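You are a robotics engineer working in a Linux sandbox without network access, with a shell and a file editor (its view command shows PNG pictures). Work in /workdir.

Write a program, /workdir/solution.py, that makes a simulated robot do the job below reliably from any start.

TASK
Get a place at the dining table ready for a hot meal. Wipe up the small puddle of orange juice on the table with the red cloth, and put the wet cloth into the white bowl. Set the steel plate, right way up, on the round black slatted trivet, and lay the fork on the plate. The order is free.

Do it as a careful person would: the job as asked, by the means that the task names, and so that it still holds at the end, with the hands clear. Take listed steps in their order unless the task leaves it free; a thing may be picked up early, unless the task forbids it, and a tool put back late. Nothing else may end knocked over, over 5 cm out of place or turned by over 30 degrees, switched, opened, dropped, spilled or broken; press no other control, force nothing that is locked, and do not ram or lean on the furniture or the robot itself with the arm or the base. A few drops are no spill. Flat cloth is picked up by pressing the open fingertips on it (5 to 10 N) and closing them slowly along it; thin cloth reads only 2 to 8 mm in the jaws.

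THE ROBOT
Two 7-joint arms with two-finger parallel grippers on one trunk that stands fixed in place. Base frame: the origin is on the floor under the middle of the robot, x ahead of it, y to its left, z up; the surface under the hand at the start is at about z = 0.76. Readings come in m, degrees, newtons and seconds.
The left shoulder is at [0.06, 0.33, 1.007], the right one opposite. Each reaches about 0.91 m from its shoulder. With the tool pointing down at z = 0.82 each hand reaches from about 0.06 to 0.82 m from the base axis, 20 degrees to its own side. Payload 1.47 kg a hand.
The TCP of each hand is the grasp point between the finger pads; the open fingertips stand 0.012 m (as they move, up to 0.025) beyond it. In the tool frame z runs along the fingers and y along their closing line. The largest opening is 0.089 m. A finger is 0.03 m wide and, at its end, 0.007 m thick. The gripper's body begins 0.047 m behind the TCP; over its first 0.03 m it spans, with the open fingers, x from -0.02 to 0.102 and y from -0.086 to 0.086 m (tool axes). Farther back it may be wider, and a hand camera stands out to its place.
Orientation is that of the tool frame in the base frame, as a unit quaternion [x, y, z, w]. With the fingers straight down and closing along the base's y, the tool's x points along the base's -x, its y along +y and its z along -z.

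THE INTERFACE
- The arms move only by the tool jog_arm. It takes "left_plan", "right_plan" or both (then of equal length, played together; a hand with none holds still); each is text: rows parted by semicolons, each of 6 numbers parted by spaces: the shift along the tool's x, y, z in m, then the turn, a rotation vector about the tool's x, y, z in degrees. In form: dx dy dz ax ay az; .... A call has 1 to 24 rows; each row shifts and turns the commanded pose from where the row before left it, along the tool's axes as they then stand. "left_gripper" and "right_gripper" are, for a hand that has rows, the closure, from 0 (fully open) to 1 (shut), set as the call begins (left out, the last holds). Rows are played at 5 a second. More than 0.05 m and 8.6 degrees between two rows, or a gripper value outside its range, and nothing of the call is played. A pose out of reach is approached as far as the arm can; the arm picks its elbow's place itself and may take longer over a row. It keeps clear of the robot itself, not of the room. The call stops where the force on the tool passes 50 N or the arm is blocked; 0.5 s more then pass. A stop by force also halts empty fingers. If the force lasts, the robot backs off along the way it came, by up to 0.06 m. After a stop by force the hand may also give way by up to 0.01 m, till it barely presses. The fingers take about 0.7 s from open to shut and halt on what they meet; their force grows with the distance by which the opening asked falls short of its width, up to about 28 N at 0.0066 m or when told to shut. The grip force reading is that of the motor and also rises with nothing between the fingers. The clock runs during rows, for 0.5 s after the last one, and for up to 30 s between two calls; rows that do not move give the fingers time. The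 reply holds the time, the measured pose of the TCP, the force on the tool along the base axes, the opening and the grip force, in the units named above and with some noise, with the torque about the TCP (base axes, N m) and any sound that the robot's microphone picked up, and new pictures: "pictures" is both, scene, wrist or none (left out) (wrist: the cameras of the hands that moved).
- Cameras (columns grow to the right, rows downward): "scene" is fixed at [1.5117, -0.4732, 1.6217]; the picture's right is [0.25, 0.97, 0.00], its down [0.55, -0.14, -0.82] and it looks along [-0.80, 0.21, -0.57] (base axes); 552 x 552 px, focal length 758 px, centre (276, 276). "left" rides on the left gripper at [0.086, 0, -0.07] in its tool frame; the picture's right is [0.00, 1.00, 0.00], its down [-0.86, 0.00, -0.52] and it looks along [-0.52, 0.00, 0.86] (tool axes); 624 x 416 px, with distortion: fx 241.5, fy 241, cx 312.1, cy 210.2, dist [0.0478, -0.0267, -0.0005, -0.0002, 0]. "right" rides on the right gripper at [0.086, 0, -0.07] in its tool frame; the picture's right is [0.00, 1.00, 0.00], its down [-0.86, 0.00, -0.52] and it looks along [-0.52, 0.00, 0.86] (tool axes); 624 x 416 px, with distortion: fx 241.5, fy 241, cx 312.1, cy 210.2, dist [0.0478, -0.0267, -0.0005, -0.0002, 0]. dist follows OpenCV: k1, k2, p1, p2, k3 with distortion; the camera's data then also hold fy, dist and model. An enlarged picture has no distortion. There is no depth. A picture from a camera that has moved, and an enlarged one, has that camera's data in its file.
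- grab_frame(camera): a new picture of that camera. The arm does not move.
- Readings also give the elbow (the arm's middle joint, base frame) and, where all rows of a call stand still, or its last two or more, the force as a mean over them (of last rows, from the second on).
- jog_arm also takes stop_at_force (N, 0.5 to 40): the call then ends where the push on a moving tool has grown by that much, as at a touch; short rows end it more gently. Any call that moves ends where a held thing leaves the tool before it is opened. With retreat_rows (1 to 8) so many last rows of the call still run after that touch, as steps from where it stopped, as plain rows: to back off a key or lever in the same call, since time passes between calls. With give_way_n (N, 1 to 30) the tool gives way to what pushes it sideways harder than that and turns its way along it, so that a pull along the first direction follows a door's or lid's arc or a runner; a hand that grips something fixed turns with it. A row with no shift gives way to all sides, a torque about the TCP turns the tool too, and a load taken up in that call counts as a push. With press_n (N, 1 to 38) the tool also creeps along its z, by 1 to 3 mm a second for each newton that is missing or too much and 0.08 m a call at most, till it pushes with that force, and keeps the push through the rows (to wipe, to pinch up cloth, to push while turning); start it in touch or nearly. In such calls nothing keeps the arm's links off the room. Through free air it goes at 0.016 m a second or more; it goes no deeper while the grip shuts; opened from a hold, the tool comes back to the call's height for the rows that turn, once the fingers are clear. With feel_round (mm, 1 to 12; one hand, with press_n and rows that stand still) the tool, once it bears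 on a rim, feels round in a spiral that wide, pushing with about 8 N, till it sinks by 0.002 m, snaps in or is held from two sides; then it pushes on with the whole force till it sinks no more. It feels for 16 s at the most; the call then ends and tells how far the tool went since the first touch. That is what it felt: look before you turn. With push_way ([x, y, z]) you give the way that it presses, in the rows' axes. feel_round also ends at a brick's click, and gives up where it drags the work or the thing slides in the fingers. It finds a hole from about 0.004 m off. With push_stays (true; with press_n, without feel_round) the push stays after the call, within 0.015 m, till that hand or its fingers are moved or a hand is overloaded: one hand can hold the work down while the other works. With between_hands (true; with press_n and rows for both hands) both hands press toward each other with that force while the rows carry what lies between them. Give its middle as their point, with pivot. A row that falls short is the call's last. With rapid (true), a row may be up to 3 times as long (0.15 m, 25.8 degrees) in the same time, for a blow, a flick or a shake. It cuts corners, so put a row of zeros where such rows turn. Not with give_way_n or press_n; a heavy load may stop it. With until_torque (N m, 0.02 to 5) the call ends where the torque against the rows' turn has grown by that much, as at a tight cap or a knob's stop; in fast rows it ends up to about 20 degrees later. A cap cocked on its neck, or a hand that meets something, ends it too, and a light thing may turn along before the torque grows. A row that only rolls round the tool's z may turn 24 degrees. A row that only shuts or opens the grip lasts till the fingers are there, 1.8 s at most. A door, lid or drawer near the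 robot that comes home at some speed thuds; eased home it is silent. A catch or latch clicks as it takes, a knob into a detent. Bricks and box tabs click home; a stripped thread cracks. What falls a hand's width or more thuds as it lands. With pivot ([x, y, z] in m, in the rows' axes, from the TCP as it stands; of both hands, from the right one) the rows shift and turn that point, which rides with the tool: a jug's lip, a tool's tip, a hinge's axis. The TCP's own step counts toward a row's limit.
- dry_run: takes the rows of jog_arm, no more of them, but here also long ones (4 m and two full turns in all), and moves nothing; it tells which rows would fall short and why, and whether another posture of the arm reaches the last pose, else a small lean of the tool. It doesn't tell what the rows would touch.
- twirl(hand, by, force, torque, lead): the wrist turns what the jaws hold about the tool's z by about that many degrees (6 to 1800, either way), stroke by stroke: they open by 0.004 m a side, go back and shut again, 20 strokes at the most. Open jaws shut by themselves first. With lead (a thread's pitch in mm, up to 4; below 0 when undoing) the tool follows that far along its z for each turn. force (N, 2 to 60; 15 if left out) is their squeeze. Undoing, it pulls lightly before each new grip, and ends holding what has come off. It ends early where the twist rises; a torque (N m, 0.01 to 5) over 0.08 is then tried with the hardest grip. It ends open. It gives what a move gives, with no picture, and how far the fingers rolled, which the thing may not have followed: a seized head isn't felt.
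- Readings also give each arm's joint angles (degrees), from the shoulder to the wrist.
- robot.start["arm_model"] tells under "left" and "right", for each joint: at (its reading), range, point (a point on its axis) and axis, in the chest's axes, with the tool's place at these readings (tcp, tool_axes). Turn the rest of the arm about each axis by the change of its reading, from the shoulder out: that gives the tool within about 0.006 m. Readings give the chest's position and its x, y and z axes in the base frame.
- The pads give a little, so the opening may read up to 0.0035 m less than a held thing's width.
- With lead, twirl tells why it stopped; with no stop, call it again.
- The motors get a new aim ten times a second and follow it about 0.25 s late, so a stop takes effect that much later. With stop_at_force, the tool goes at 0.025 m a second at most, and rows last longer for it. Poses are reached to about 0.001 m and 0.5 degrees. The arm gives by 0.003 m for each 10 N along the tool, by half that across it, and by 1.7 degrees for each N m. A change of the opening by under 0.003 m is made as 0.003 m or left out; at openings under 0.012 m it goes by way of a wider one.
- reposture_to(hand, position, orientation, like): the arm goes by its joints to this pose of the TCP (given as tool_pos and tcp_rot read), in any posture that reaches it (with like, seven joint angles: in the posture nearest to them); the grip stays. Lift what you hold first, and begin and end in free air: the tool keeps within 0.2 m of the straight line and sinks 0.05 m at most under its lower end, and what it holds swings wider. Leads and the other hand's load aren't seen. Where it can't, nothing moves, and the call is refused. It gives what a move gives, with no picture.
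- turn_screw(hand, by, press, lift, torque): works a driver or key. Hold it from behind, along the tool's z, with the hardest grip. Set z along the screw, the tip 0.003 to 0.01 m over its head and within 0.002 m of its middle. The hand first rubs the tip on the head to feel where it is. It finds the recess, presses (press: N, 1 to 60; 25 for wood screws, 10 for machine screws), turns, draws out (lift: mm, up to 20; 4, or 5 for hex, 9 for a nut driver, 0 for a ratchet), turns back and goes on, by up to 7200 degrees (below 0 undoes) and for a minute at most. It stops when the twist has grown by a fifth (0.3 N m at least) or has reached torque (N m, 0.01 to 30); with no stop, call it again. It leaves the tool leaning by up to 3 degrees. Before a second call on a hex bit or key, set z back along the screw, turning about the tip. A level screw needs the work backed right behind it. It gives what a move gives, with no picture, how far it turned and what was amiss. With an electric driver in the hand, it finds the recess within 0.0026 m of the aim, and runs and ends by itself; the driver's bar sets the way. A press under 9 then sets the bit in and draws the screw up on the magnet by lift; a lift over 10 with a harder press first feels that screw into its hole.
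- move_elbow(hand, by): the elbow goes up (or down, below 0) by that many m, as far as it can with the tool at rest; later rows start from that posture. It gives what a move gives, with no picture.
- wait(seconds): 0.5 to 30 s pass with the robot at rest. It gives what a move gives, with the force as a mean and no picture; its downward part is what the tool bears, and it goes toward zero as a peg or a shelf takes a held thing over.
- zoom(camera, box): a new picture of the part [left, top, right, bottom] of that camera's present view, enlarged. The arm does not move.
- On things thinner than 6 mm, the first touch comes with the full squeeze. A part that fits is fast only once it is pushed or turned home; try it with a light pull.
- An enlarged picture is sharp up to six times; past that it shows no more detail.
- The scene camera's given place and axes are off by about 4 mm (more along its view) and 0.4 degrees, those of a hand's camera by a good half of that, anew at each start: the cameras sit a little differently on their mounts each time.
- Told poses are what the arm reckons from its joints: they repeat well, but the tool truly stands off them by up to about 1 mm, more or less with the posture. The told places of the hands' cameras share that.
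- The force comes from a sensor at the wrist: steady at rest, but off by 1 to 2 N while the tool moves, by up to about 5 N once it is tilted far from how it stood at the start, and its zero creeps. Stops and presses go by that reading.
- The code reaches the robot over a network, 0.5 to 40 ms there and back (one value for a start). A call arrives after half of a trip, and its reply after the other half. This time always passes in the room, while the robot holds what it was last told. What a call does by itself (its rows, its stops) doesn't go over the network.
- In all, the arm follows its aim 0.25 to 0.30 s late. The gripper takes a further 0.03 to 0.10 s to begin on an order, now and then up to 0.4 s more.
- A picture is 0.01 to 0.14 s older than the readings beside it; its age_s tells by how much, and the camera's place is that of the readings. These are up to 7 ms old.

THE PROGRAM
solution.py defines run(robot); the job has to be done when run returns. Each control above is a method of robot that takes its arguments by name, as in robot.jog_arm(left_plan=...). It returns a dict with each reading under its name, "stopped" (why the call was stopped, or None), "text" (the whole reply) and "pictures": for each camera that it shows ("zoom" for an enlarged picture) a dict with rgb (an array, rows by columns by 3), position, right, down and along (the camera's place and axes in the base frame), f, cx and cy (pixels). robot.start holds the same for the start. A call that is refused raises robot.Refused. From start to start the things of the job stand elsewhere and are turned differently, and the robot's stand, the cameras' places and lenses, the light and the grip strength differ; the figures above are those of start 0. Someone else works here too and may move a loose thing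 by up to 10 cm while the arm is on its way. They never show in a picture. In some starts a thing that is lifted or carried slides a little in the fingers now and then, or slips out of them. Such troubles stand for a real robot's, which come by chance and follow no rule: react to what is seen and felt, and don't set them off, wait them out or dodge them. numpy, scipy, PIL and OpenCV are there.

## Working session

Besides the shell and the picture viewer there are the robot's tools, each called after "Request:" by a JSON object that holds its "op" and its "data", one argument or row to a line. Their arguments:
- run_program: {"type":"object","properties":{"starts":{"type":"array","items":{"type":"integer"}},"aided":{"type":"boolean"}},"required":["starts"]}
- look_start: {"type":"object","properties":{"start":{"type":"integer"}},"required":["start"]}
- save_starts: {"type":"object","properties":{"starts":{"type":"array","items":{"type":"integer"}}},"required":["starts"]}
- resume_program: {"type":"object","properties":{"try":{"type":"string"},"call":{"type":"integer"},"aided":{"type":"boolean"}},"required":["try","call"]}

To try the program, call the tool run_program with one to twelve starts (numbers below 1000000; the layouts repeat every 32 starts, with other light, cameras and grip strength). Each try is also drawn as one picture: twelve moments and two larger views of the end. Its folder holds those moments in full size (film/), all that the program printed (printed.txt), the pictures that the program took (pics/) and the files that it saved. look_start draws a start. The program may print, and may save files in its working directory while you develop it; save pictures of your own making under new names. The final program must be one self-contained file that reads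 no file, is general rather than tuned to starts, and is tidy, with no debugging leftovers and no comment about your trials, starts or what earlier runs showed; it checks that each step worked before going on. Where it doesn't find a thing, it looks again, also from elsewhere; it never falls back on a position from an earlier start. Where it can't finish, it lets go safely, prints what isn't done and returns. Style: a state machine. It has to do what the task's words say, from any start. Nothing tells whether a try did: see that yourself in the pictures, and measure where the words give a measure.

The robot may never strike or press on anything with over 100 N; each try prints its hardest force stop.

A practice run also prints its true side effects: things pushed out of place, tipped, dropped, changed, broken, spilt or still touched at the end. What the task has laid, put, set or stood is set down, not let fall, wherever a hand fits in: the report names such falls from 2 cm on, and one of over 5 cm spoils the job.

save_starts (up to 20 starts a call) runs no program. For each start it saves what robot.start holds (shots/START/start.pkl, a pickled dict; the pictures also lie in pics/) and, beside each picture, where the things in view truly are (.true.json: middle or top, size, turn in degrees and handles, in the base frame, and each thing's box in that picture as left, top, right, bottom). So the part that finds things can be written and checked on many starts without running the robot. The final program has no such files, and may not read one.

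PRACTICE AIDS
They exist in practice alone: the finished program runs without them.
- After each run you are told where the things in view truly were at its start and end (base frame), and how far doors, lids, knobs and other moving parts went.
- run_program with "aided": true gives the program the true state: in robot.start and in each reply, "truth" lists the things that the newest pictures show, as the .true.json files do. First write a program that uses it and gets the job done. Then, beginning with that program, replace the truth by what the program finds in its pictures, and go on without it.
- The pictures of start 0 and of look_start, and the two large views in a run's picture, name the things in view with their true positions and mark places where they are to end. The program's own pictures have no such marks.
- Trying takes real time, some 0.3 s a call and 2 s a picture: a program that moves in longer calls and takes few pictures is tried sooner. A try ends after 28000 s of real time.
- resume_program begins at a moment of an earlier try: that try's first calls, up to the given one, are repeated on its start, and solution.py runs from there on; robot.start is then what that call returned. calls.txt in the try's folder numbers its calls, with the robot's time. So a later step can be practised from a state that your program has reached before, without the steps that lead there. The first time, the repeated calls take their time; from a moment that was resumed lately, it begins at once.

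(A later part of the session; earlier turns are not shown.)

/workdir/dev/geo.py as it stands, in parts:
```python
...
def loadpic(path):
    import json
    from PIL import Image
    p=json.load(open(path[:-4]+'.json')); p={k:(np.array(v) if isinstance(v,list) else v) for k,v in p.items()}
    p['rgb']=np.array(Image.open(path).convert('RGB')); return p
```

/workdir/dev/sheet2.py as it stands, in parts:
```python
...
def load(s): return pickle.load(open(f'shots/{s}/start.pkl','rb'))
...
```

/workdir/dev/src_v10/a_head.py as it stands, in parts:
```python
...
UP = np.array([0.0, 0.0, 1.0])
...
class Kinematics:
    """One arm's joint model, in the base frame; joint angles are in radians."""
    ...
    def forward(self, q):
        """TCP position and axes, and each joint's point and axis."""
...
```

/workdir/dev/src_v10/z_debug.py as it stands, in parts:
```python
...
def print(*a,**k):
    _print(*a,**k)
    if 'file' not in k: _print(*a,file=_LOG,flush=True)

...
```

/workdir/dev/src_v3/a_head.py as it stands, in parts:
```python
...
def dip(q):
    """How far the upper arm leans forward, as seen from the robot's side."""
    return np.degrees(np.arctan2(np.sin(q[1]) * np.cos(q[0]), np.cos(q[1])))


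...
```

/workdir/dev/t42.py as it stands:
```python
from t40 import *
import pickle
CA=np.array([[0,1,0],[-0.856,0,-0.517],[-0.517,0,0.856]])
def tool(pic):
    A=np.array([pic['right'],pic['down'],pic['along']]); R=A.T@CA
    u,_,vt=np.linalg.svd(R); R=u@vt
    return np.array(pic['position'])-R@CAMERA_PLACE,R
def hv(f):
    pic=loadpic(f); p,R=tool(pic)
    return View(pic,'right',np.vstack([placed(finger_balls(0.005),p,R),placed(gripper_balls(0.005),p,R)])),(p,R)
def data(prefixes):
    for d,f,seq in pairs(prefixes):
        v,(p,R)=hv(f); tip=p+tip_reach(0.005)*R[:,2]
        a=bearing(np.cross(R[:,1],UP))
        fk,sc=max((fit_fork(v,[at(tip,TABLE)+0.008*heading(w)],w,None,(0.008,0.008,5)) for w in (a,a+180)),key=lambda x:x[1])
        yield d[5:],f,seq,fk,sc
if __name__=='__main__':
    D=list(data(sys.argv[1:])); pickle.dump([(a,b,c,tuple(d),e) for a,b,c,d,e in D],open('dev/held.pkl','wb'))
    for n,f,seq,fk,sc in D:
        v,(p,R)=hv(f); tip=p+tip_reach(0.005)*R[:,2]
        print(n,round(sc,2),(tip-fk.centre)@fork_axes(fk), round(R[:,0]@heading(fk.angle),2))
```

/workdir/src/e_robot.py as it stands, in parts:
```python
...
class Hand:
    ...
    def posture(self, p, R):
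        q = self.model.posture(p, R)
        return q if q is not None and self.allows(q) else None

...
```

```bash
cd /workdir && cat dev/faults.py; cat dev/t33.py | head -50; cat > dev/t60.py <<'EOF'
from t42 import *
d=load(29); K=Kinematics(d,'left'); print(K.shoulder)
pic=loadpic('runs/052_start413/pics/116_left.png'); p,R=tool(pic)
for dz in (0,-0.045,-0.07,-0.075):
    q=K.posture(p+dz*UP,R); sw,lean=np.degrees([-q[0],q[1]]); dip=np.degrees(np.arctan2(np.sin(q[1])*np.cos(q[0]),np.cos(q[1])))
    print(p+dz*UP,np.degrees(q).round(),'dip',dip.round(1),'swing',sw.round(1),'elbow',K.forward(q)[2][3])
EOF
python3 dev/t60.py; grep -h -B1 -A1 "upper arm" runs/0*/log.txt | cut -c1-200 | head -40
```

```text
class Faulty(Job):
    done=False
    def survey(self):
        r=super().survey()
        t=self.rig.robot.grab_frame(camera='scene')['truth']; t=t['things'] if isinstance(t,dict) else t
        debug('TRUTH',[(x['name'],x['centre'],x.get('yaw'),x.get('tilt')) for x in t if x['name'] in('steel plate','trivet','fork','cereal bowl')]); return r
    def once(self,*names):
        if not self.done and FAULT in names:
            self.done=True; print('   FAULT',FAULT); return True
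    def drop(self,w=0.03):
        self.hand.grip(w)
        if isinstance(self.hold,ForkHold): self.scene.fork_hint=at(self.hand.pose[0],TABLE)
        self.hold=None; raise StepFailed('dropped on purpose')
    def take_fork(self):
        global AWKWARD
        if self.once('push'):
            s=self.scene; s.inspect_fork(); f=s.fork
            if f is None: self.done=False; raise StepFailed('gone')
            hand,(over,press,drawn)=plan_drag(s); self.hand=hand
            hand.travel(*over,opening=0.0); hand.go(moved(press,0.03*UP)); hand.feel(moved(press,-0.005*UP),force=3)
            p,R=hand.pose; way=unit(press[0]-drawn[0])
            for d in np.arange(0.08,-0.01,-0.01):
                if hand.follow([(p+d*way,R)],hand.joints): break
            debug('push',hand.side,d)
            hand.go(*[(p,R)]*8,(p+d*way,R),step=0.008,press_n=6,push_way=(R.T@-UP).tolist()); hand.shift(0.05*UP,step=0.01)
            s.fork_hint=f.centre+d*way; self.force=True
            return self.survey
        if getattr(self,'force',False) or self.once('drag'):
            self.force=False; self.scene.inspect_fork()
            if self.scene.fork is not None:
                self.tries["the fork is not on the plate"]=99; return self.drag_fork
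            self.force=True
        if FAULT in('off7','off3','off-3') and not self.done:
            global fit_fork
            real=fit_fork; d={'off7':-0.07,'off3':-0.035,'off-3':0.022}[FAULT]
            def fake(view,places,angle,plate,spread=(0.02,0.02,10),roll=0):
                f,sc=real(view,places,angle,plate,spread,roll)
                return f,sc
            global fork_grasp
            rg=fork_grasp; calls=[]
            import inspect
            def shifted(fork,hold):
                g=rg(fork,hold); fr=inspect.stack()[1]
                if fr.function=='take_fork' and 'seen' in fr.frame.f_locals:
                    self.done=True; print('   FAULT',FAULT)
                    fr.frame.f_locals['seen'].centre[:]+=d*heading(fork.angle); return rg(fork,hold)
                return g
            fork_grasp=shifted
            try: return super().take_fork()
            finally: fork_grasp=rg
        return super().take_fork()
    def check_fork_seat(self,fork,most_tip=0):
        if self.hold is not None and self.once('tip','tip2','tip-'):
            f0,grasp=self.hold; h=self.hand; sg=-1 if FAULT=='tip-' else 1; ang=sg*(32 if FAULT=='tip2' else 42)
            top=h.pose; low=carrying(grasp,f0,fork._replace(centre=at(fork.centre,TABLE+0.02)))
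            tip=low[0]+tip_reach(0.005)*low[1][:,2]
            P=turned(low,tip,turn(fork_axes(fork)[:,1],-ang))
            debug('tipping',h.follow([low,P],h.joints) is not None)
            if h.follow([low,P],h.joints): h.go(low,P,step=0.005); h.go(moved(P,0.06*UP),top,step=0.02)
        return super().check_fork_seat(fork,most_tip)
    def lay_fork(self):
        s,h,(fork,grasp)=self.scene,self.hand,self.hold
        if self.once('side'):
            low=carrying(grasp,fork,fork._replace(centre=fork_lift(s,fork)[1].centre+0.02*UP))
            c=fork_lift(s,fork)[1].centre+0.028*UP
            for sg in (1,-1):
                P=turned(low,c,turn(heading(fork.angle),sg*50))
                if h.follow([low,P],h.joints): break
            h.go(low,P); self.drop()
        if self.once('high'):
            p,R=h.pose; c=fork_lift(s,fork)[-1].centre
            h.go(turned((p+0.03*UP,R),c,turn(heading(fork.angle),35))); self.drop()
        if self.once('rim','rim2','rim3'):
            d={'rim':0.075,'rim2':0.11,'rim3':0.055}[FAULT]
            c=s.plate+d*unit(at(fork.centre-s.plate,0))+0.02*UP
            h.go(carrying(grasp,fork,fork._replace(centre=c))); self.drop()
        if self.once('droop','droop2','rear'):
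            self.hold=ForkHold(fork._replace(pitch=fork.pitch+{'droop':32,'droop2':42,'rear':-28}[FAULT]),grasp)
            top=fork_lift(s,fork)[-1]
            P=carrying(grasp,self.hold.fork,top); h.go(P,step=0.01)
        r=super().lay_fork()
        return r
    def set_plate(self):
        s,h=self.scene,self.hand
        if self.once('p_half','p_off','p_near','p_3','p_8'):
            d={'p_half':0.12,'p_off':0.05,'p_near':0.17,'p_3':0.02,'p_8':0.08}[FAULT]
            c=at(s.trivet+d*unit(at(s.plate-s.trivet,0)),plate_carry_height(s))
            h.go(rim_pose(c,self.hold,CARRY_SLOPE,RIM_GRIP),step=0.02); h.grip(0.06); self.drop(0.06)
        return super().set_plate()
    def wipe(self):
        s,h=self.scene,self.hand
        if self.once('c_puddle'):
            h.go((at(s.puddle.centre,h.pose[0][2]),h.leaning(s.puddle.centre,22))); self.drop(0.05)
        if self.once('c_here'): self.drop(0.05)
        return super().wipe()
    def stow_cloth(self):
        s,h=self.scene,self.hand
        if self.once('c_rim','c_rim2','c_in'):
            d={'c_rim':0.075,'c_rim2':0.11,'c_in':0.03}[FAULT]
            h.go(moved(plan_stow(s,h,self.hold.hang)[0],d*unit(at(at(s.puddle.centre,0)-at(s.bowl,0),0)))); self.drop(0.05)
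        return super().stow_cloth()

def run(robot):
    global FAULT
    t=robot.start['truth']; t=t['things'] if isinstance(t,dict) else t
    p=[x['centre'] for x in t if x['name']=='steel plate'][0]
    FAULT=min(FAULTS,key=lambda f:gap(f[0],p))[1]
    job=Faulty(robot)
    if FAULT in('push','drag','none'):
        for i in (0,2,3): job.tries[job.goals()[i].complaint]=99
    if FAULT=='forkfirst': job.tries["the plate is not on the trivet"]=4
    if FAULT=='nomargin':
        for h in job.rig.hands.values(): h.parked_balls[:,3]-=ARM_MARGIN
    job.run()
from common import *
from multiprocessing import Pool
def one(s):
    d=load(s); T=truth(s); V=list(start_views(d).values())
    r,sc=max((find_round(V,PLATE,l) for l in (0,TRIVET.height)),key=lambda e:e[1])
    r2,sc2=max((find_round(V,PLATE,l,others=[(r,0.1)]) for l in (0,TRIVET.height)),key=lambda e:e[1])
    return s,round(gap(r,T['steel plate']['centre']),3),round(sc,2),round(sc2,2)
R=Pool(4).map(one,STARTS)
print(len(R),max(r[1] for r in R),sorted(r[2] for r in R)[:5],sorted(r[3] for r in R)[-5:])
V=run_views('runs/041_start339'); ks=sorted(V); V=[V[k]() for k in ks if V[k]().data['rgb'].shape[0] in(416,552)][:3]
print([find_round(V,PLATE,l) for l in (0,TRIVET.height)])
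[0.06  0.33  1.007]
[0.78  0.193 0.864] [  7.  47.   4.  70.   4.  46. -72.] dip 47.1 swing -7.0 elbow [0.309 0.296 1.167]
[0.78  0.193 0.819] [  7.  51.   4.  72.   4.  41. -73.] dip 50.5 swing -6.9 elbow [0.318 0.295 1.152]
[0.78  0.193 0.794] [  7.  53.   4.  72.   4.  39. -73.] dip 52.9 swing -6.8 elbow [0.323 0.295 1.141]
[0.78  0.193 0.789] [  7.  54.   4.  72.   4.  38. -73.] dip 53.4 swing -6.8 elbow [0.324 0.295 1.139]
   . hover [  0.809   0.169   0.76  144.692   0.   ] 0.5399
          the left arm was stopped in row 2 (left hand): the arm was blocked (upper arm on something outside); the commanded pose is now the measured one
  56.9 s  let_go
--
   . hover [  0.807   0.169   0.76  143.226   0.   ] 0.5813
          the left arm was stopped in row 3 (left hand): the arm was blocked (upper arm on something outside); the commanded pose is now the measured one
  77.5 s  let_go
--
   . hover [  0.809   0.168   0.76  144.472   0.   ] 0.5534
          the left arm was stopped in row 2 (left hand): the arm was blocked (upper arm on something outside); the commanded pose is now the measured one
  98.8 s  let_go
--
   . hover [  0.809   0.169   0.76  144.929   0.   ] 0.5305
          the left arm was stopped in row 2 (left hand): the arm was blocked (upper arm on something outside); the commanded pose is now the measured one
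 118.8 s  let_go
--
   . hover [  0.81    0.167   0.76  143.921   0.   ] 0.5242
          the left arm was stopped in row 2 (left hand): the arm was blocked (upper arm on something outside); the commanded pose is now the measured one
 136.8 s  let_go
--
   . hover [  0.809   0.168   0.76  144.793   0.   ] 0.5464
          the left arm was stopped in row 2 (left hand): the arm was blocked (upper arm on something outside); the commanded pose is now the measured one
 155.7 s  let_go
--
   . hover [  0.706   0.088   0.76  177.25    0.   ] 0.5647
          the left arm was stopped in row 8 (left hand): the arm was blocked (upper arm on something outside); the commanded pose is now the measured one
  54.9 s  let_go
--
   . hover [  0.706   0.09    0.76  175.795   0.   ] 0.5287
          the left arm was stopped in row 8 (left hand): the arm was blocked (upper arm on something outside); the commanded pose is now the measured one
  92.7 s  let_go
--
  66.9 s  lay_fork
          the left arm was stopped in row 3 (left hand): the arm was blocked (upper arm on something outside); the commanded pose is now the measured one
  68.0 s  let_go
--
   . fit left [0.704 0.088 0.76 ] 176.5330 0.0000 0.5669 1
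the left arm was stopped in row 3 (left hand): the arm was blocked (upper arm on something outside); the commanded pose is now the measured one
the left arm was stopped in row 2 (left hand): the arm was blocked (upper arm on something outside); the commanded pose is now the measured one
18
```

```bash
cd /workdir && wc -l src/*.py && cat dev/final.sh dev/build.sh && cat src/h_job.py
```

```text
  210 src/a_head.py
  266 src/b_vision.py
  114 src/c_outline.py
  173 src/d_fork.py
  238 src/e_robot.py
  241 src/f_scene.py
  253 src/g_plan.py
  371 src/h_job.py
   28 src/z_debug.py
 1894 total
cd /workdir
cat src/[a-h]_*.py | grep -vE '^\s*(debug|report)\(' > solution.py
python3 - <<'PY'
import re
s=open('/workdir/solution.py').read()
s=re.sub(r'\n+(# -{20,})', r'\n\n\n\1', s)
open('/workdir/solution.py','w').write(s.rstrip('\n')+'\n')
PY
awk 'length>100{print FILENAME": "FNR": "length": "$0}' solution.py
python3 -c "import solution" && rm -rf __pycache__
python3 -m pyflakes solution.py 2>/dev/null
wc -l solution.py
cd /workdir; cat src/*.py > solution.py


# ---------------------------------------------------------------- the state machine

MOST_TRIES = 8

Goal = namedtuple("Goal", "complaint holds needs first_state")


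class Job:
    """Each state is a method that returns the next one.

    begin -> survey
    survey -> take_plate -> set_plate -> survey
    survey -> take_fork -> lay_fork, or drag_fork if it is too far off -> survey
    survey -> take_cloth -> wipe -> stow_cloth -> survey
    survey -> finish; a step that fails leads through let_go back to survey.
    """

    def __init__(self, robot):
        self.rig = Rig(robot)
        self.scene = Scene(self.rig)
        self.tries = Counter()
        self.hand = None        # the hand at work
        self.hold = None        # how it holds its load, or None
        self.doubted = None     # where the fork was taken to lie when its grip looked wrong

    def run(self):
        state = self.begin
        while state is not None:
            print(f"{self.rig.readings['time']:6.1f} s  {state.__name__}")
            try:
                state = state()
            except StepFailed as failure:
                print(f"{'':10}{failure}")
                self.tries["failures"] += 1
                state = self.let_go

    def goals(self):
        scene = self.scene
        level_plate = None if scene.plate_slope.any() else scene.plate
        return (Goal("the plate is not on the trivet", scene.plate_on_trivet,
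                     (scene.plate, scene.trivet), self.take_plate),
                Goal("the fork is not on the plate", scene.fork_on_plate,
                     (level_plate, scene.fork), self.take_fork),
                Goal("the puddle is not wiped up", scene.table_dry,
                     (scene.cloth, scene.puddle), self.take_cloth),
                Goal("the cloth is not in the bowl", scene.cloth_in_bowl,
                     (scene.cloth, scene.bowl), self.take_cloth))

    def begin(self):
        self.scene.align_camera()
        return self.survey

    def survey(self):
        if self.tries["failures"] > 4 * MOST_TRIES:
            return self.finish
        self.scene.survey()
        report(self)
        workable = [goal for goal in self.goals()
                    if not goal.holds and self.tries[goal.complaint] < MOST_TRIES
                    and all(thing is not None for thing in goal.needs)]
        if not workable:
            return self.finish
        # A goal that has used half of its tries waits for the others, which may make room.
        goal = min(workable, key=lambda each: self.tries[each.complaint] >= MOST_TRIES / 2)
        self.tries[goal.complaint] += 1
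        return goal.first_state

    def finish(self):
        with suppress(StepFailed):
            self.rig.park()
        undone = [goal.complaint for goal in self.goals() if not goal.holds]
        print("Not done: " + "; ".join(undone) + "." if undone else "The place is ready.")

    def let_go(self):
        """Set down whatever is held, and draw the hand back."""
        hand = self.hand
        if isinstance(self.hold, ForkHold):
            self.scene.fork_hint = at(hand.pose[0], TABLE)
        if hand is not None:
            with suppress(StepFailed):
                if self.hold is not None and hand.opening > EMPTY_GRIP:
                    hand.feel(self.way_down(), force=5)
            with suppress(StepFailed):
                hand.grip(max(hand.opening + 0.012, 0.02))
                hand.shift(-0.05 * hand.pose[1][:, 2], step=0.015)
        self.hand = self.hold = None
        return self.survey

    def way_down(self):
        """The pose that would rest the hand's load on the table right below it."""
        if isinstance(self.hold, RimHold):
            centre = at(self.held_plate(), TABLE + PLATE.height)
            return rim_pose(centre, self.hold, PICK_SLOPE, RIM_GRIP)
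        p, R = self.hand.pose
        return at(p, TABLE + (0.02 if isinstance(self.hold, ForkHold) else 0.10)), R

    def check_grip(self, name, widest):
        if not EMPTY_GRIP < self.hand.opening < widest:
            raise StepFailed(f"the {name} is not in the grip ({self.hand.opening:.4f} m)")

    # ------------------------------------------------------------ plate

    def take_plate(self):
        scene, hold = self.scene, plan_plate(self.scene)
        hand = self.hand = hold.hand
        planned = scene.plate
        debug("hold", hand.side, hold[1:])
        hand.travel(*plate_approach(scene, hold)[0], opening=RIM_OPENING)
        scene.find_plate(self.rig.look_all(), near=planned)
        debug("plate", scene.plate, scene.trivet)
        if scene.plate is None or gap(scene.plate, planned) > 0.025:
            raise StepFailed("the plate is no longer where it was")
        hover, beside, astride = plate_approach(scene, hold)
        if hand.feel(hover, beside, force=6):
            hand.give_up("has met something beside the plate")
        hand.feel(astride, force=6)
        debug("astride", hand)
        p, R = hand.pose
        hand.go((p - 0.004 * UP, R), opening=0.014, step=0.002)
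        hand.grip(0.0)
        debug("shut", hand)
        self.check_grip("plate", 0.022)
        self.hold = hold
        lifted = at(scene.plate, plate_carry_height(scene))
        hand.go(rim_pose(lifted, hold, CARRY_SLOPE, RIM_GRIP), step=0.008)
        debug("lifted", hand)
        self.check_grip("plate", 0.016)
        if scene.fork_on_plate:
            scene.fork_hint = scene.trivet
        return self.set_plate

    def held_plate(self):
        """Where the plate's centre should be, going by the pose of the hand."""
        return self.hand.pose[0] - rim_pose(np.zeros(3), self.hold, CARRY_SLOPE, RIM_GRIP)[0]

    def watch_plate(self):
        """Look at the held plate and the trivet: the plate's centre, its slip, and its droop."""
        scene, hold = self.scene, self.hold
        self.check_grip("plate", 0.016)
        centre, views = self.held_plate(), self.rig.look_all()
        seen, tilt, score = fit_held_plate(views, centre, heading(hold.azimuth))
        if score < 0.3:
            raise StepFailed("the plate does not sit in the grip as it should")
        scene.find_trivet(views, seen)
        debug("held", centre, seen, tilt, score, scene.trivet, self.hand)
        droop = (PLATE.radius + PLATE_FOOT) * np.sin(np.radians(tilt))
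        return centre, at(seen - centre, 0.0), droop

    def set_plate(self):
        """Carry the plate over in short legs, looking before each, and set it down."""
        scene, hand = self.scene, self.hand
        for _ in range(6):
            centre, slip, droop = self.watch_plate()
            scene.plate = at(centre + slip, TABLE + PLATE.height)
            centre[2] = plate_carry_height(scene) + max(0.0, droop - 0.02)
            obstacles, start = scene.obstacles("plate", "trivet"), self.hold

            def delivery(hold, target=scene.trivet):
                offset = turn(UP, hold.azimuth - start.azimuth) @ slip
                return plate_delivery(centre, target - offset, hold)

            end = choose(plate_turns(start), lambda hold: risk(
                hand, delivery(hold), obstacles, RIM_GRIP, hand.joints)[0], "the trivet")
            distance = gap(scene.plate, scene.trivet)
            part = 1 - 0.2 / distance if distance > 0.26 else 1.0
            self.hold = start._replace(azimuth=start.azimuth + part * (end.azimuth - start.azimuth))
            stop = scene.plate + part * (scene.trivet - scene.plate)
            hand.go(rim_pose(centre, start, CARRY_SLOPE, RIM_GRIP), delivery(self.hold, stop)[0],
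                    step=0.02)
            if distance < 0.02:
                break
        self.check_grip("plate", 0.016)
        carried = hand.push_from_below
        hand.feel(moved(delivery(end)[1], -0.003 * UP), force=12)
        debug("down", delivery(end)[1][0], hand, carried)
        if hand.push_from_below < carried + 1.0:
            raise StepFailed("the plate has not met the trivet")
        p, R = hand.pose
        upper = R[:, 1] * np.sign(R[2, 1])
        hand.go((p + 0.003 * upper, R), opening=0.021, step=0.001)
        self.hold = None
        debug("open", hand)
        hand.shift(-0.045 * R[:, 2], step=0.01)
        return self.survey

    # ------------------------------------------------------------ fork

    def take_fork(self):
        scene = self.scene
        scene.inspect_fork()
        if scene.fork is None:
            raise StepFailed("the fork is no longer where it was")
        fork, (cost, plan) = scene.fork, plan_fork(scene)
        distance = min(gap(hand.model.shoulder, fork.centre) for hand in self.rig.hands.values())
        debug("cost", cost, distance)
        if cost > AWKWARD and distance > FAR:
            return self.drag_fork
        if plan is None:
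            raise StepFailed("there is no clear way to take the fork")
        hand, hold = plan
        self.hand = hand
        debug("fork", fork, hand.side, hold)
        grasp = fork_grasp(fork, hold)
        hand.travel(*moved(grasp, 0.07 * UP), opening=FORK_OPENING)
        seen, score = fit_fork(self.rig.look(hand.side), [fork.centre], fork.angle, scene.plate,
                               roll=fork.roll)
        debug("hover", seen, score)
        if score < 0.25 or gap(seen.centre, fork.centre) > 0.025:
            raise StepFailed("the fork is no longer where it was")
        if score > 0.45:
            fork, grasp = seen, fork_grasp(seen, hold)
        hand.go(moved(grasp, 0.025 * UP))
        hand.feel(moved(grasp, -0.005 * UP), force=3)
        debug("touch", grasp[0], hand)
        hand.grip(0.018)
        hand.feel(moved(grasp, -0.006 * UP), force=3, step=0.002)
        debug("touch", grasp[0], hand)
        hand.grip(0.0)
        debug("shut", hand)
        self.check_fork_seat(fork)
        self.hold = ForkHold(fork, hand.pose)
        way = fork_lift(scene, fork)
        hand.go(*[carrying(self.hold.grasp, fork, f) for f in way], step=0.02)
        debug("lifted", hand)
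        self.check_fork_seat(way[-1], most_tip=50)
        return self.lay_fork

    def check_fork_seat(self, fork, most_tip=0):
        """The fork has to sit in the jaws as planned; a doubt is raised once for each place."""
        self.check_grip("fork", 0.018)
        if self.doubted is None or gap(self.doubted, fork.centre) > 0.01:
            view = self.rig.look(self.hand.side).past(self.scene.plate, PLATE.radius + 0.005)
            if fork_lies_elsewhere(view, fork, most_tip):
                self.doubted = fork.centre
                raise StepFailed("the fork does not sit in the grip as it should")

    def drag_fork(self):
        """Press on a fork that is too far off to take, and draw it nearer."""
        hand, (over, press, drawn) = plan_drag(self.scene)
        self.hand = hand
        debug("drag", hand.side, press[0], press[1][:, 2])
        hand.travel(*over, opening=0.0)
        hand.go(moved(press, 0.03 * UP))
        if not hand.feel(moved(press, -0.005 * UP), force=3):
            raise StepFailed("the fingertips have not met the fork")
        debug("touch", press[0], hand)
        p, R = hand.pose
        bearing_down = [(p, R)] * 8
        hand.go(*bearing_down, (at(drawn[0], p[2]), R), step=0.008, press_n=6,
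                push_way=(R.T @ -UP).tolist())
        debug("drawn", hand)
        self.scene.fork_hint = self.scene.fork.centre + drawn[0] - press[0]
        hand.shift(0.05 * UP, step=0.01)
        return self.survey

    def lay_fork(self):
        """Bring the fork over the plate in short legs, looking after each, and lay it down.

        If the plate moves, the fork may have tipped in the jaws: it goes back and higher.
        """
        scene, hand, (fork, grasp) = self.scene, self.hand, self.hold

        def delivery(by):
            return [carrying(grasp, fork, f) for f in fork_delivery(scene, fork, by)]

        expected, higher = scene.plate, 0.0
        for _ in range(20):
            obstacles, start = scene.obstacles("fork", "plate", "trivet"), hand.pose
            over, laid = delivery(choose(fork_turns(), lambda by: risk(
                hand, delivery(by), obstacles, 0.02, hand.joints)[0], "the plate"))
            legs = between(start, moved(over, higher * UP), 0.05, 40)
            hand.go(legs[0], step=0.025)
            self.check_grip("fork", 0.018)
            scene.find_plate(self.rig.look_all(), near=expected)
            debug("plate", expected, scene.plate, len(legs))
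            if scene.plate is None:
                raise StepFailed("the plate is no longer where it was")
            if gap(scene.plate, expected) > 0.012:
                expected, higher = scene.plate, min(higher + 0.025, 0.05)
                hand.go(start, moved(start, 0.025 * UP), step=0.025)
            elif len(legs) == 1:
                break
        hand.feel(moved(laid, 0.015 * UP), moved(laid, -0.02 * UP), force=3)
        debug("laid", laid[0], hand)
        hand.grip(0.022)
        scene.fork_hint, self.hold = scene.plate, None
        hand.shift(0.05 * UP, step=0.015)
        return self.survey

    # ------------------------------------------------------------ cloth

    def take_cloth(self):
        scene = self.scene
        places = [scene.cloth.centre] + [p for p in (scene.bowl,) if p is not None]
        hand = self.hand = min(self.rig.hands.values(),
                               key=lambda h: max(gap(h.model.shoulder, p) for p in places))
        view = self.rig.look_closely(at(scene.cloth.centre, TABLE), 0.36)
        found = view and find_cloth(view, Grid.around(scene.cloth.centre, 0.3, 0.003))
        debug("cloth", scene.cloth.centre, found and (found[0].centre, found[0].area, found[1]))
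        if found and found[1] > 0.7:
            scene.cloth = found[0]
        grasp = plan_cloth(scene, hand)
        hand.travel(*moved(grasp, 0.1 * UP), opening=CLOTH_OPENING)
        hand.go(moved(grasp, 0.045 * UP))
        hand.feel(moved(grasp, -0.012 * UP), force=5)
        debug("touch", grasp[0], hand)
        if not scene.cloth_at_bowl and not scene.cloth_unmoved(self.rig.look_all()):
            raise StepFailed("the cloth is no longer where it was")
        hand.shift(0.003 * UP)
        for opening in (0.05, 0.03, 0.015, 0.0):
            hand.grip(opening, rows=1)
            debug("shut", hand)
        self.check_grip("cloth", 0.04)
        hang = 0.05 + np.linalg.norm(scene.cloth.points - grasp[0][:2], axis=1).max()
        self.hold = ClothHold(hang)
        p, R = hand.pose
        hand.go((p + 0.1 * UP, R), (p + hang * UP - 0.05 * hand.outward(p), R), step=0.025)
        debug("lifted", hang, hand)
        self.check_grip("cloth", 0.04)
        return self.stow_cloth if scene.table_dry or scene.puddle is None else self.wipe

    def wipe(self):
        scene, hand, hang = self.scene, self.hand, self.hold.hang
        for _ in range(4):
            above, first, *strokes = plan_wipe(scene, hand, hang)
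            hand.go(above, moved(first, 0.05 * UP))
            self.check_grip("cloth", 0.04)
            hand.feel(moved(first, -0.005 * UP), force=3)
            debug("touch", first[0], hand)
            height = hand.pose[0][2]
            hand.go(*[(at(p, height), R) for p, R in strokes], step=0.02, press_n=4,
                    push_way=(first[1].T @ -UP).tolist())
            debug("wiped", hand)
            hand.shift(hang * UP)
            self.check_grip("cloth", 0.04)
            if scene.bowl is not None:
                hand.go(plan_stow(scene, hand, hang)[0])
            scene.check_spill(self.rig.look_all())
            debug("dry", scene.table_dry, scene.puddle.centre, scene.puddle.area)
            if scene.table_dry:
                break
        return self.stow_cloth

    def stow_cloth(self):
        scene, hand, hang = self.scene, self.hand, self.hold.hang
        if scene.bowl is None:
            raise StepFailed("there is no bowl for the cloth")
        above, planned = plan_stow(scene, hand, hang)[0], scene.bowl
        for back in (0.0, 0.08):
            hand.go(moved(above, -back * hand.outward(planned)))
            scene.find_bowl(self.rig.look_all(), near=planned)
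            debug("bowl", scene.bowl)
            if scene.bowl is not None:
                break
        else:
            raise StepFailed("the bowl is no longer where it was")
        above, down = plan_stow(scene, hand, hang)
        hand.go(above, moved(down, 0.04 * UP), step=0.02)
        self.check_grip("cloth", 0.04)
        hand.feel(down, force=3)
        debug("down", down[0], hand)
        hand.grip(0.05)
        self.hold = None
        hand.shift(0.12 * UP, step=0.02)
        return self.survey


def run(robot):
    Job(robot).run()
```

```bash
cd /workdir && cat src/g_plan.py
```

```text
# ---------------------------------------------------------------- choosing how to hold things

RIM_OPENING, RIM_GRIP = 0.030, 0.004
RIM_DEPTH = 0.027                       # how far the jaws reach over the plate's rim
PICK_SLOPE, CARRY_SLOPE, SET_SLOPE = 36, 11, 23
FORK_OPENING, CLOTH_OPENING = 0.035, 0.07
FORK_SPOTS = {-0.008: 0.0, -0.04: 1.5, -0.075: 4.0}     # on the handle, from the middle: their cost
FORK_CLEARANCE = 0.03                   # of the carried fork, beside and over the plate's rim
FAR, AWKWARD = 0.72, 9.0                # a fork this far off and this costly to take is drawn near

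RimHold = namedtuple("RimHold", "hand azimuth side")
ForkHold = namedtuple("ForkHold", "fork grasp")
ClothHold = namedtuple("ClothHold", "hang")     # how far the cloth may hang below the hand


def cheapest(options, extra_cost):
    """Of (cost, option) pairs, the one for which cost + extra_cost(option) is least."""
    best = np.inf, None
    for cost, option in sorted(options, key=lambda pair: pair[0]):
        if cost >= best[0]:
            break
        best = min(best, (cost + extra_cost(option), option), key=lambda pair: pair[0])
    return best


def choose(options, extra_cost, purpose):
    cost, option = cheapest(options, extra_cost)
    if cost == np.inf:
        raise StepFailed(f"there is no clear way to {purpose}")
    return option


def risk(hand, poses, obstacles, opening, q=None):
    """A cost for passing near obstacles, joint limits or dead ends, and the posture at the end.

    Without a posture q to start from, the hand comes to the first pose from above.
    """
    q = hand.aloft(*poses[0])[1] if q is None else q
    postures = None if q is None else hand.follow(poses, q)
    if postures is None:
        return np.inf, None
    model, room = hand.model, 1.0
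    gripper = np.vstack([finger_balls(opening), gripper_balls(opening)])
    robot = np.vstack([model.stand_balls(), hand.rig.other(hand).parked_balls])
    way = [model.forward(q)[:2] for q in postures]
    for q, (p, R) in zip(postures, way):
        arm = np.vstack([placed(CAMERA_BALLS, p, R), model.link_balls(q)])
        arm = arm[np.linalg.norm(arm[:, :3] - model.shoulder, axis=1) > 0.2]
        body = np.vstack([arm, placed(gripper, p, R)])
        apart = np.linalg.norm(body[:, None, :3] - robot[:, :3], axis=-1)
        room = min(room, obstacles.clearance(body), (apart - body[:, 3:] - robot[:, 3]).min(),
                   (arm[:, 2] - arm[:, 3]).min() - TABLE)
    if room < 0:
        return np.inf, None
    margin = min(min(model.margin(q), 20 + hand.shoulder_room(q)) for q in postures)
    cost = 100 * max(0, 0.03 - room) + 0.1 * max(0, 28 - margin) + 4 * hand.dead_ends_near(way)
    return cost, postures[-1]


def with_tips_at(point, R, opening):
    """The pose in which the fingers' lowest edge is level with a point between their tips."""
    p = point - tip_reach(opening) * R[:, 2]
    return p + UP * (0.012 * abs(R[2, 0]) + (opening / 2 + 0.007) * abs(R[2, 1])), R


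def rim_pose(centre, hold, slope, opening):
    """The pose that has the lower pad under the rim of a level plate, sloping down to it."""
    out, slope = heading(hold.azimuth), np.radians(slope)
    along = -out * np.cos(slope) - UP * np.sin(slope)
    upper = -out * np.sin(slope) + UP * np.cos(slope)
    p = (centre + out * PLATE.radius + along * (RIM_DEPTH - tip_reach(opening))
         + upper * (opening / 2 - 0.002))
    return p, tool_axes(along, hold.side * np.cross(UP, out))


def plate_approach(scene, hold):
    """Hovering, beside the rim, and astride it; the lower tip always stays off the table."""
    out = heading(hold.azimuth)
    height = scene.plate[2] + PLATE.radius * (scene.plate_slope @ out[:2])
    too_low = max(0.0, TABLE + PLATE.height - height)
    centre = at(scene.plate, height + too_low) - out * (0.003 + too_low)
    astride = rim_pose(centre, hold, PICK_SLOPE, RIM_OPENING)
    beside = moved(astride, 0.04 * out)
    return moved(beside, 0.06 * UP), beside, astride


def plate_delivery(centre, target, hold):
    """Over the target at the plate's present height, set down on it, and drawn back."""
    down = rim_pose(at(target, TABLE + TRIVET.height + PLATE.height), hold, SET_SLOPE, RIM_GRIP)
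    over = rim_pose(at(target, centre[2]), hold, CARRY_SLOPE, RIM_GRIP)
    return over, down, moved(down, -0.045 * down[1][:, 2])


def plate_carry_height(scene):
    tallest = scene.obstacles("plate", "chair").tallest(scene.plate, scene.trivet, PLATE.radius)
    return TABLE + tallest + 0.033 + PLATE.height


def plate_turns(hold):
    return [(0.012 * abs(by), hold._replace(azimuth=hold.azimuth + by))
            for by in range(-90, 91, 15)]


def plan_plate(scene):
    """Where on the rim to take the plate so that it can also be set down."""
    at_pick = at_place = scene.obstacles("plate", "trivet")
    if gap(scene.plate, scene.trivet) > TRIVET.radius + PLATE_FOOT:
        at_pick = scene.obstacles("plate")
    lifted = at(scene.plate, plate_carry_height(scene))

    def cost(hold):
        poses = [*plate_approach(scene, hold), rim_pose(lifted, hold, CARRY_SLOPE, RIM_GRIP)]
        first, q = risk(hold.hand, poses, at_pick, RIM_OPENING)
        if q is None:
            return np.inf
        return first + cheapest(plate_turns(hold), lambda end: risk(
            hold.hand, plate_delivery(lifted, scene.trivet, end), at_place, RIM_GRIP, q)[0])[0]

    options = []
    for hand, azimuth, side in product(scene.rig.hands.values(), range(0, 360, 12), (1, -1)):
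        own_side = heading(azimuth)[1] * hand.sign
        downhill = max(0.0, -scene.plate_slope @ heading(azimuth)[:2])
        options.append((15 * gap(hand.model.shoulder, scene.plate) - own_side + 10 * downhill,
                        RimHold(hand, azimuth, side)))
    return choose(options, cost, "take the plate")


def carrying(grasp, start, end):
    """The pose that takes a fork, grasped where it lay at the start, to another place."""
    swing = fork_axes(end) @ fork_axes(start).T
    return moved(turned(grasp, start.centre, swing), end.centre - start.centre)


def fork_grasp(fork, hold):
    """The pose with the open fingertips on both sides of the handle."""
    spot, pitch, roll, flip = hold
    along, across, up = fork_axes(fork).T
    R = turn(along, roll) @ turn(across, pitch) @ tool_axes(-up, flip * along)
    p, _ = with_tips_at(np.zeros(3), fork_axes(fork).T @ R, FORK_OPENING)
    return fork.centre + fork_axes(fork) @ p + spot * along, R


def fork_lift(scene, fork):
    """The fork's way, low over the table, to a place higher than the plate's rim."""
    high = scene.plate[2] + FORK_CLEARANCE
    if gap(fork.centre, scene.plate) < PLATE.radius + FORK_HALF and fork.centre[2] > TABLE:
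        return [fork._replace(centre=at(fork.centre, max(high, fork.centre[2] + 0.02)), pitch=0)]
    away = unit(at(fork.centre - scene.plate, 0.0))
    beside = scene.plate + (PLATE.radius + FORK_HALF + FORK_CLEARANCE) * away
    others = scene.obstacles("plate", "trivet", "fork", "chair")
    low = TABLE + 0.014 + others.tallest(fork.centre, beside, 0.05)
    places = at(fork.centre, low), at(beside, low), at(beside, max(low, high))
    return [fork._replace(centre=place) for place in places]


def fork_delivery(scene, fork, by):
    """The fork over the plate, turned by an angle, and on it with its tines dipped."""
    angle = fork.angle + by
    middle = scene.plate - 0.013 * heading(angle)
    return (fork._replace(centre=middle + FORK_CLEARANCE * UP, angle=angle, pitch=0),
            fork._replace(centre=middle - 0.017 * UP, angle=angle, pitch=-9))


def fork_turns():
    return [(0.004 * abs(by), by) for by in range(-180, 181, 15)]


def plan_fork(scene):
    """The cost, and the hand with its hold, to take the fork and lay it on the plate."""
    fork, at_place = scene.fork, scene.obstacles("fork", "plate", "trivet")
    beside_plate = gap(fork.centre, scene.plate) > PLATE.radius + 0.06
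    at_pick = scene.obstacles("fork") if beside_plate else at_place
    lift = fork_lift(scene, fork)

    def cost(option):
        hand, grasp = option[0], fork_grasp(fork, option[1])
        poses = [moved(grasp, 0.07 * UP), grasp] + [carrying(grasp, fork, f) for f in lift]
        first, q = risk(hand, poses, at_pick, FORK_OPENING)
        if q is None:
            return np.inf
        return first + cheapest(fork_turns(), lambda by: risk(
            hand, [carrying(grasp, fork, f) for f in fork_delivery(scene, fork, by)],
            at_place, 0.02, q)[0])[0]

    holds = product(FORK_SPOTS, (0, 12, -12, 24, -24, 34, -34, 44, -44),
                    (0, 7, -7, 13, -13, 22, -22, 32, -32), (1, -1))
    options = [(FORK_SPOTS[hold[0]] + (hold[1] / 30) ** 2 + (hold[2] / 12) ** 4, (hand, hold))
               for hold, hand in product(holds, scene.rig.hands.values())]
    return cheapest(options, cost)


def plan_drag(scene):
    """The hand, and its poses: over a far fork, with the shut fingertips on it, and drawn back.

    Where the reach allows, the tips' lower edge comes down just beyond the fork, as a rake.
    """
    fork, obstacles, options = scene.fork, scene.obstacles("fork"), []
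    for hand, spot, lean, rake in product(scene.rig.hands.values(), np.linspace(-0.09, 0.09, 13),
                                          (30, 44, 54), (0.008, 0.0)):
        point = fork.centre + spot * heading(fork.angle)
        out = hand.outward(point)
        point = point + (rake + 0.015 * np.cos(np.radians(lean))) * out
        press = with_tips_at(point, hand.leaning(point, lean), 0.0)
        options.append(((spot / 0.04) ** 2 + (lean / 40) ** 2 - 600 * rake,
                        (hand, [moved(press, 0.06 * UP), press, moved(press, -0.09 * out)])))
    return choose(options, lambda option: risk(*option, obstacles, 0.0)[0], "reach the fork")


def plan_cloth(scene, hand):
    """The pose that presses the open fingertips on the cloth, as near its middle as may be."""
    grid, cloth = scene.grid, scene.cloth
    depth = ndimage.distance_transform_edt(grid.mask(cloth.points)) * grid.cell
    inner = grid.place(np.argwhere(depth >= min(0.03, depth.max())))
    in_bowl = scene.bowl is not None and gap(cloth.centre, scene.bowl) < BOWL.radius + 0.03
    obstacles = scene.obstacles("cloth", *["bowl"] * in_bowl)
    middle, options = (scene.bowl if in_bowl else cloth.centre)[:2], []
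    for nearer, lean in product((0.0, 0.03, 0.06, 0.09), (0, 15, 28, 36, 44, 52)):
        aim = middle - nearer * hand.outward(cloth.centre)[:2]
        point = at(inner[np.argmin(np.linalg.norm(inner - aim, axis=1))], TABLE)
        options.append(((nearer / 0.04) ** 2 + (lean / 30) ** 2,
                        with_tips_at(point, hand.leaning(point, lean), CLOTH_OPENING)))
    return choose(options, lambda grasp: risk(
        hand, [moved(grasp, 0.1 * UP), grasp], obstacles, CLOTH_OPENING)[0], "take the cloth")


def plan_wipe(scene, hand, hang):
    """From above the table beside the puddle, down, and to and fro across it."""
    puddle, obstacles = scene.puddle, scene.obstacles("cloth")
    centre, options = at(puddle.centre, TABLE + 0.005), []
    for by, lean in product(range(0, 360, 45), (10, 22, 34, 44)):
        along = heading(bearing(hand.outward(centre)) + by)
        across = np.cross(UP, along)
        length, width = (np.abs((puddle.points - puddle.centre) @ way[:2]).max()
                         for way in (along, across))
        strokes = [(-1, 0), (1, 0), (1, 1), (-1, 1), (-1, -1), (1, -1), (1, 0), (-1, 0)]
        poses = [with_tips_at(centre + along * a * (length + 0.025) + across * b * 0.7 * width,
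                              hand.leaning(centre, lean), 0.0) for a, b in strokes]
        options.append((abs(by - 180) / 200 + (lean / 30) ** 2,
                        [moved(poses[0], hang * UP), *poses]))
    return choose(options, lambda poses: risk(hand, poses, obstacles, 0.01, hand.joints)[0],
                  "wipe the puddle")


def plan_stow(scene, hand, hang):
    """With the cloth hanging over the bowl, and with the fingertips down in it."""
    obstacles, options = scene.obstacles("cloth", "bowl"), []
    for lean in (0, 10, 20, 30):
        down = with_tips_at(scene.bowl - 0.03 * UP, hand.leaning(scene.bowl, lean), 0.0)
        options.append(((lean / 15) ** 2, (moved(down, (hang + 0.03) * UP), down)))
    return choose(options, lambda poses: risk(hand, poses, obstacles, 0.04, hand.joints)[0],
                  "reach the bowl")
```

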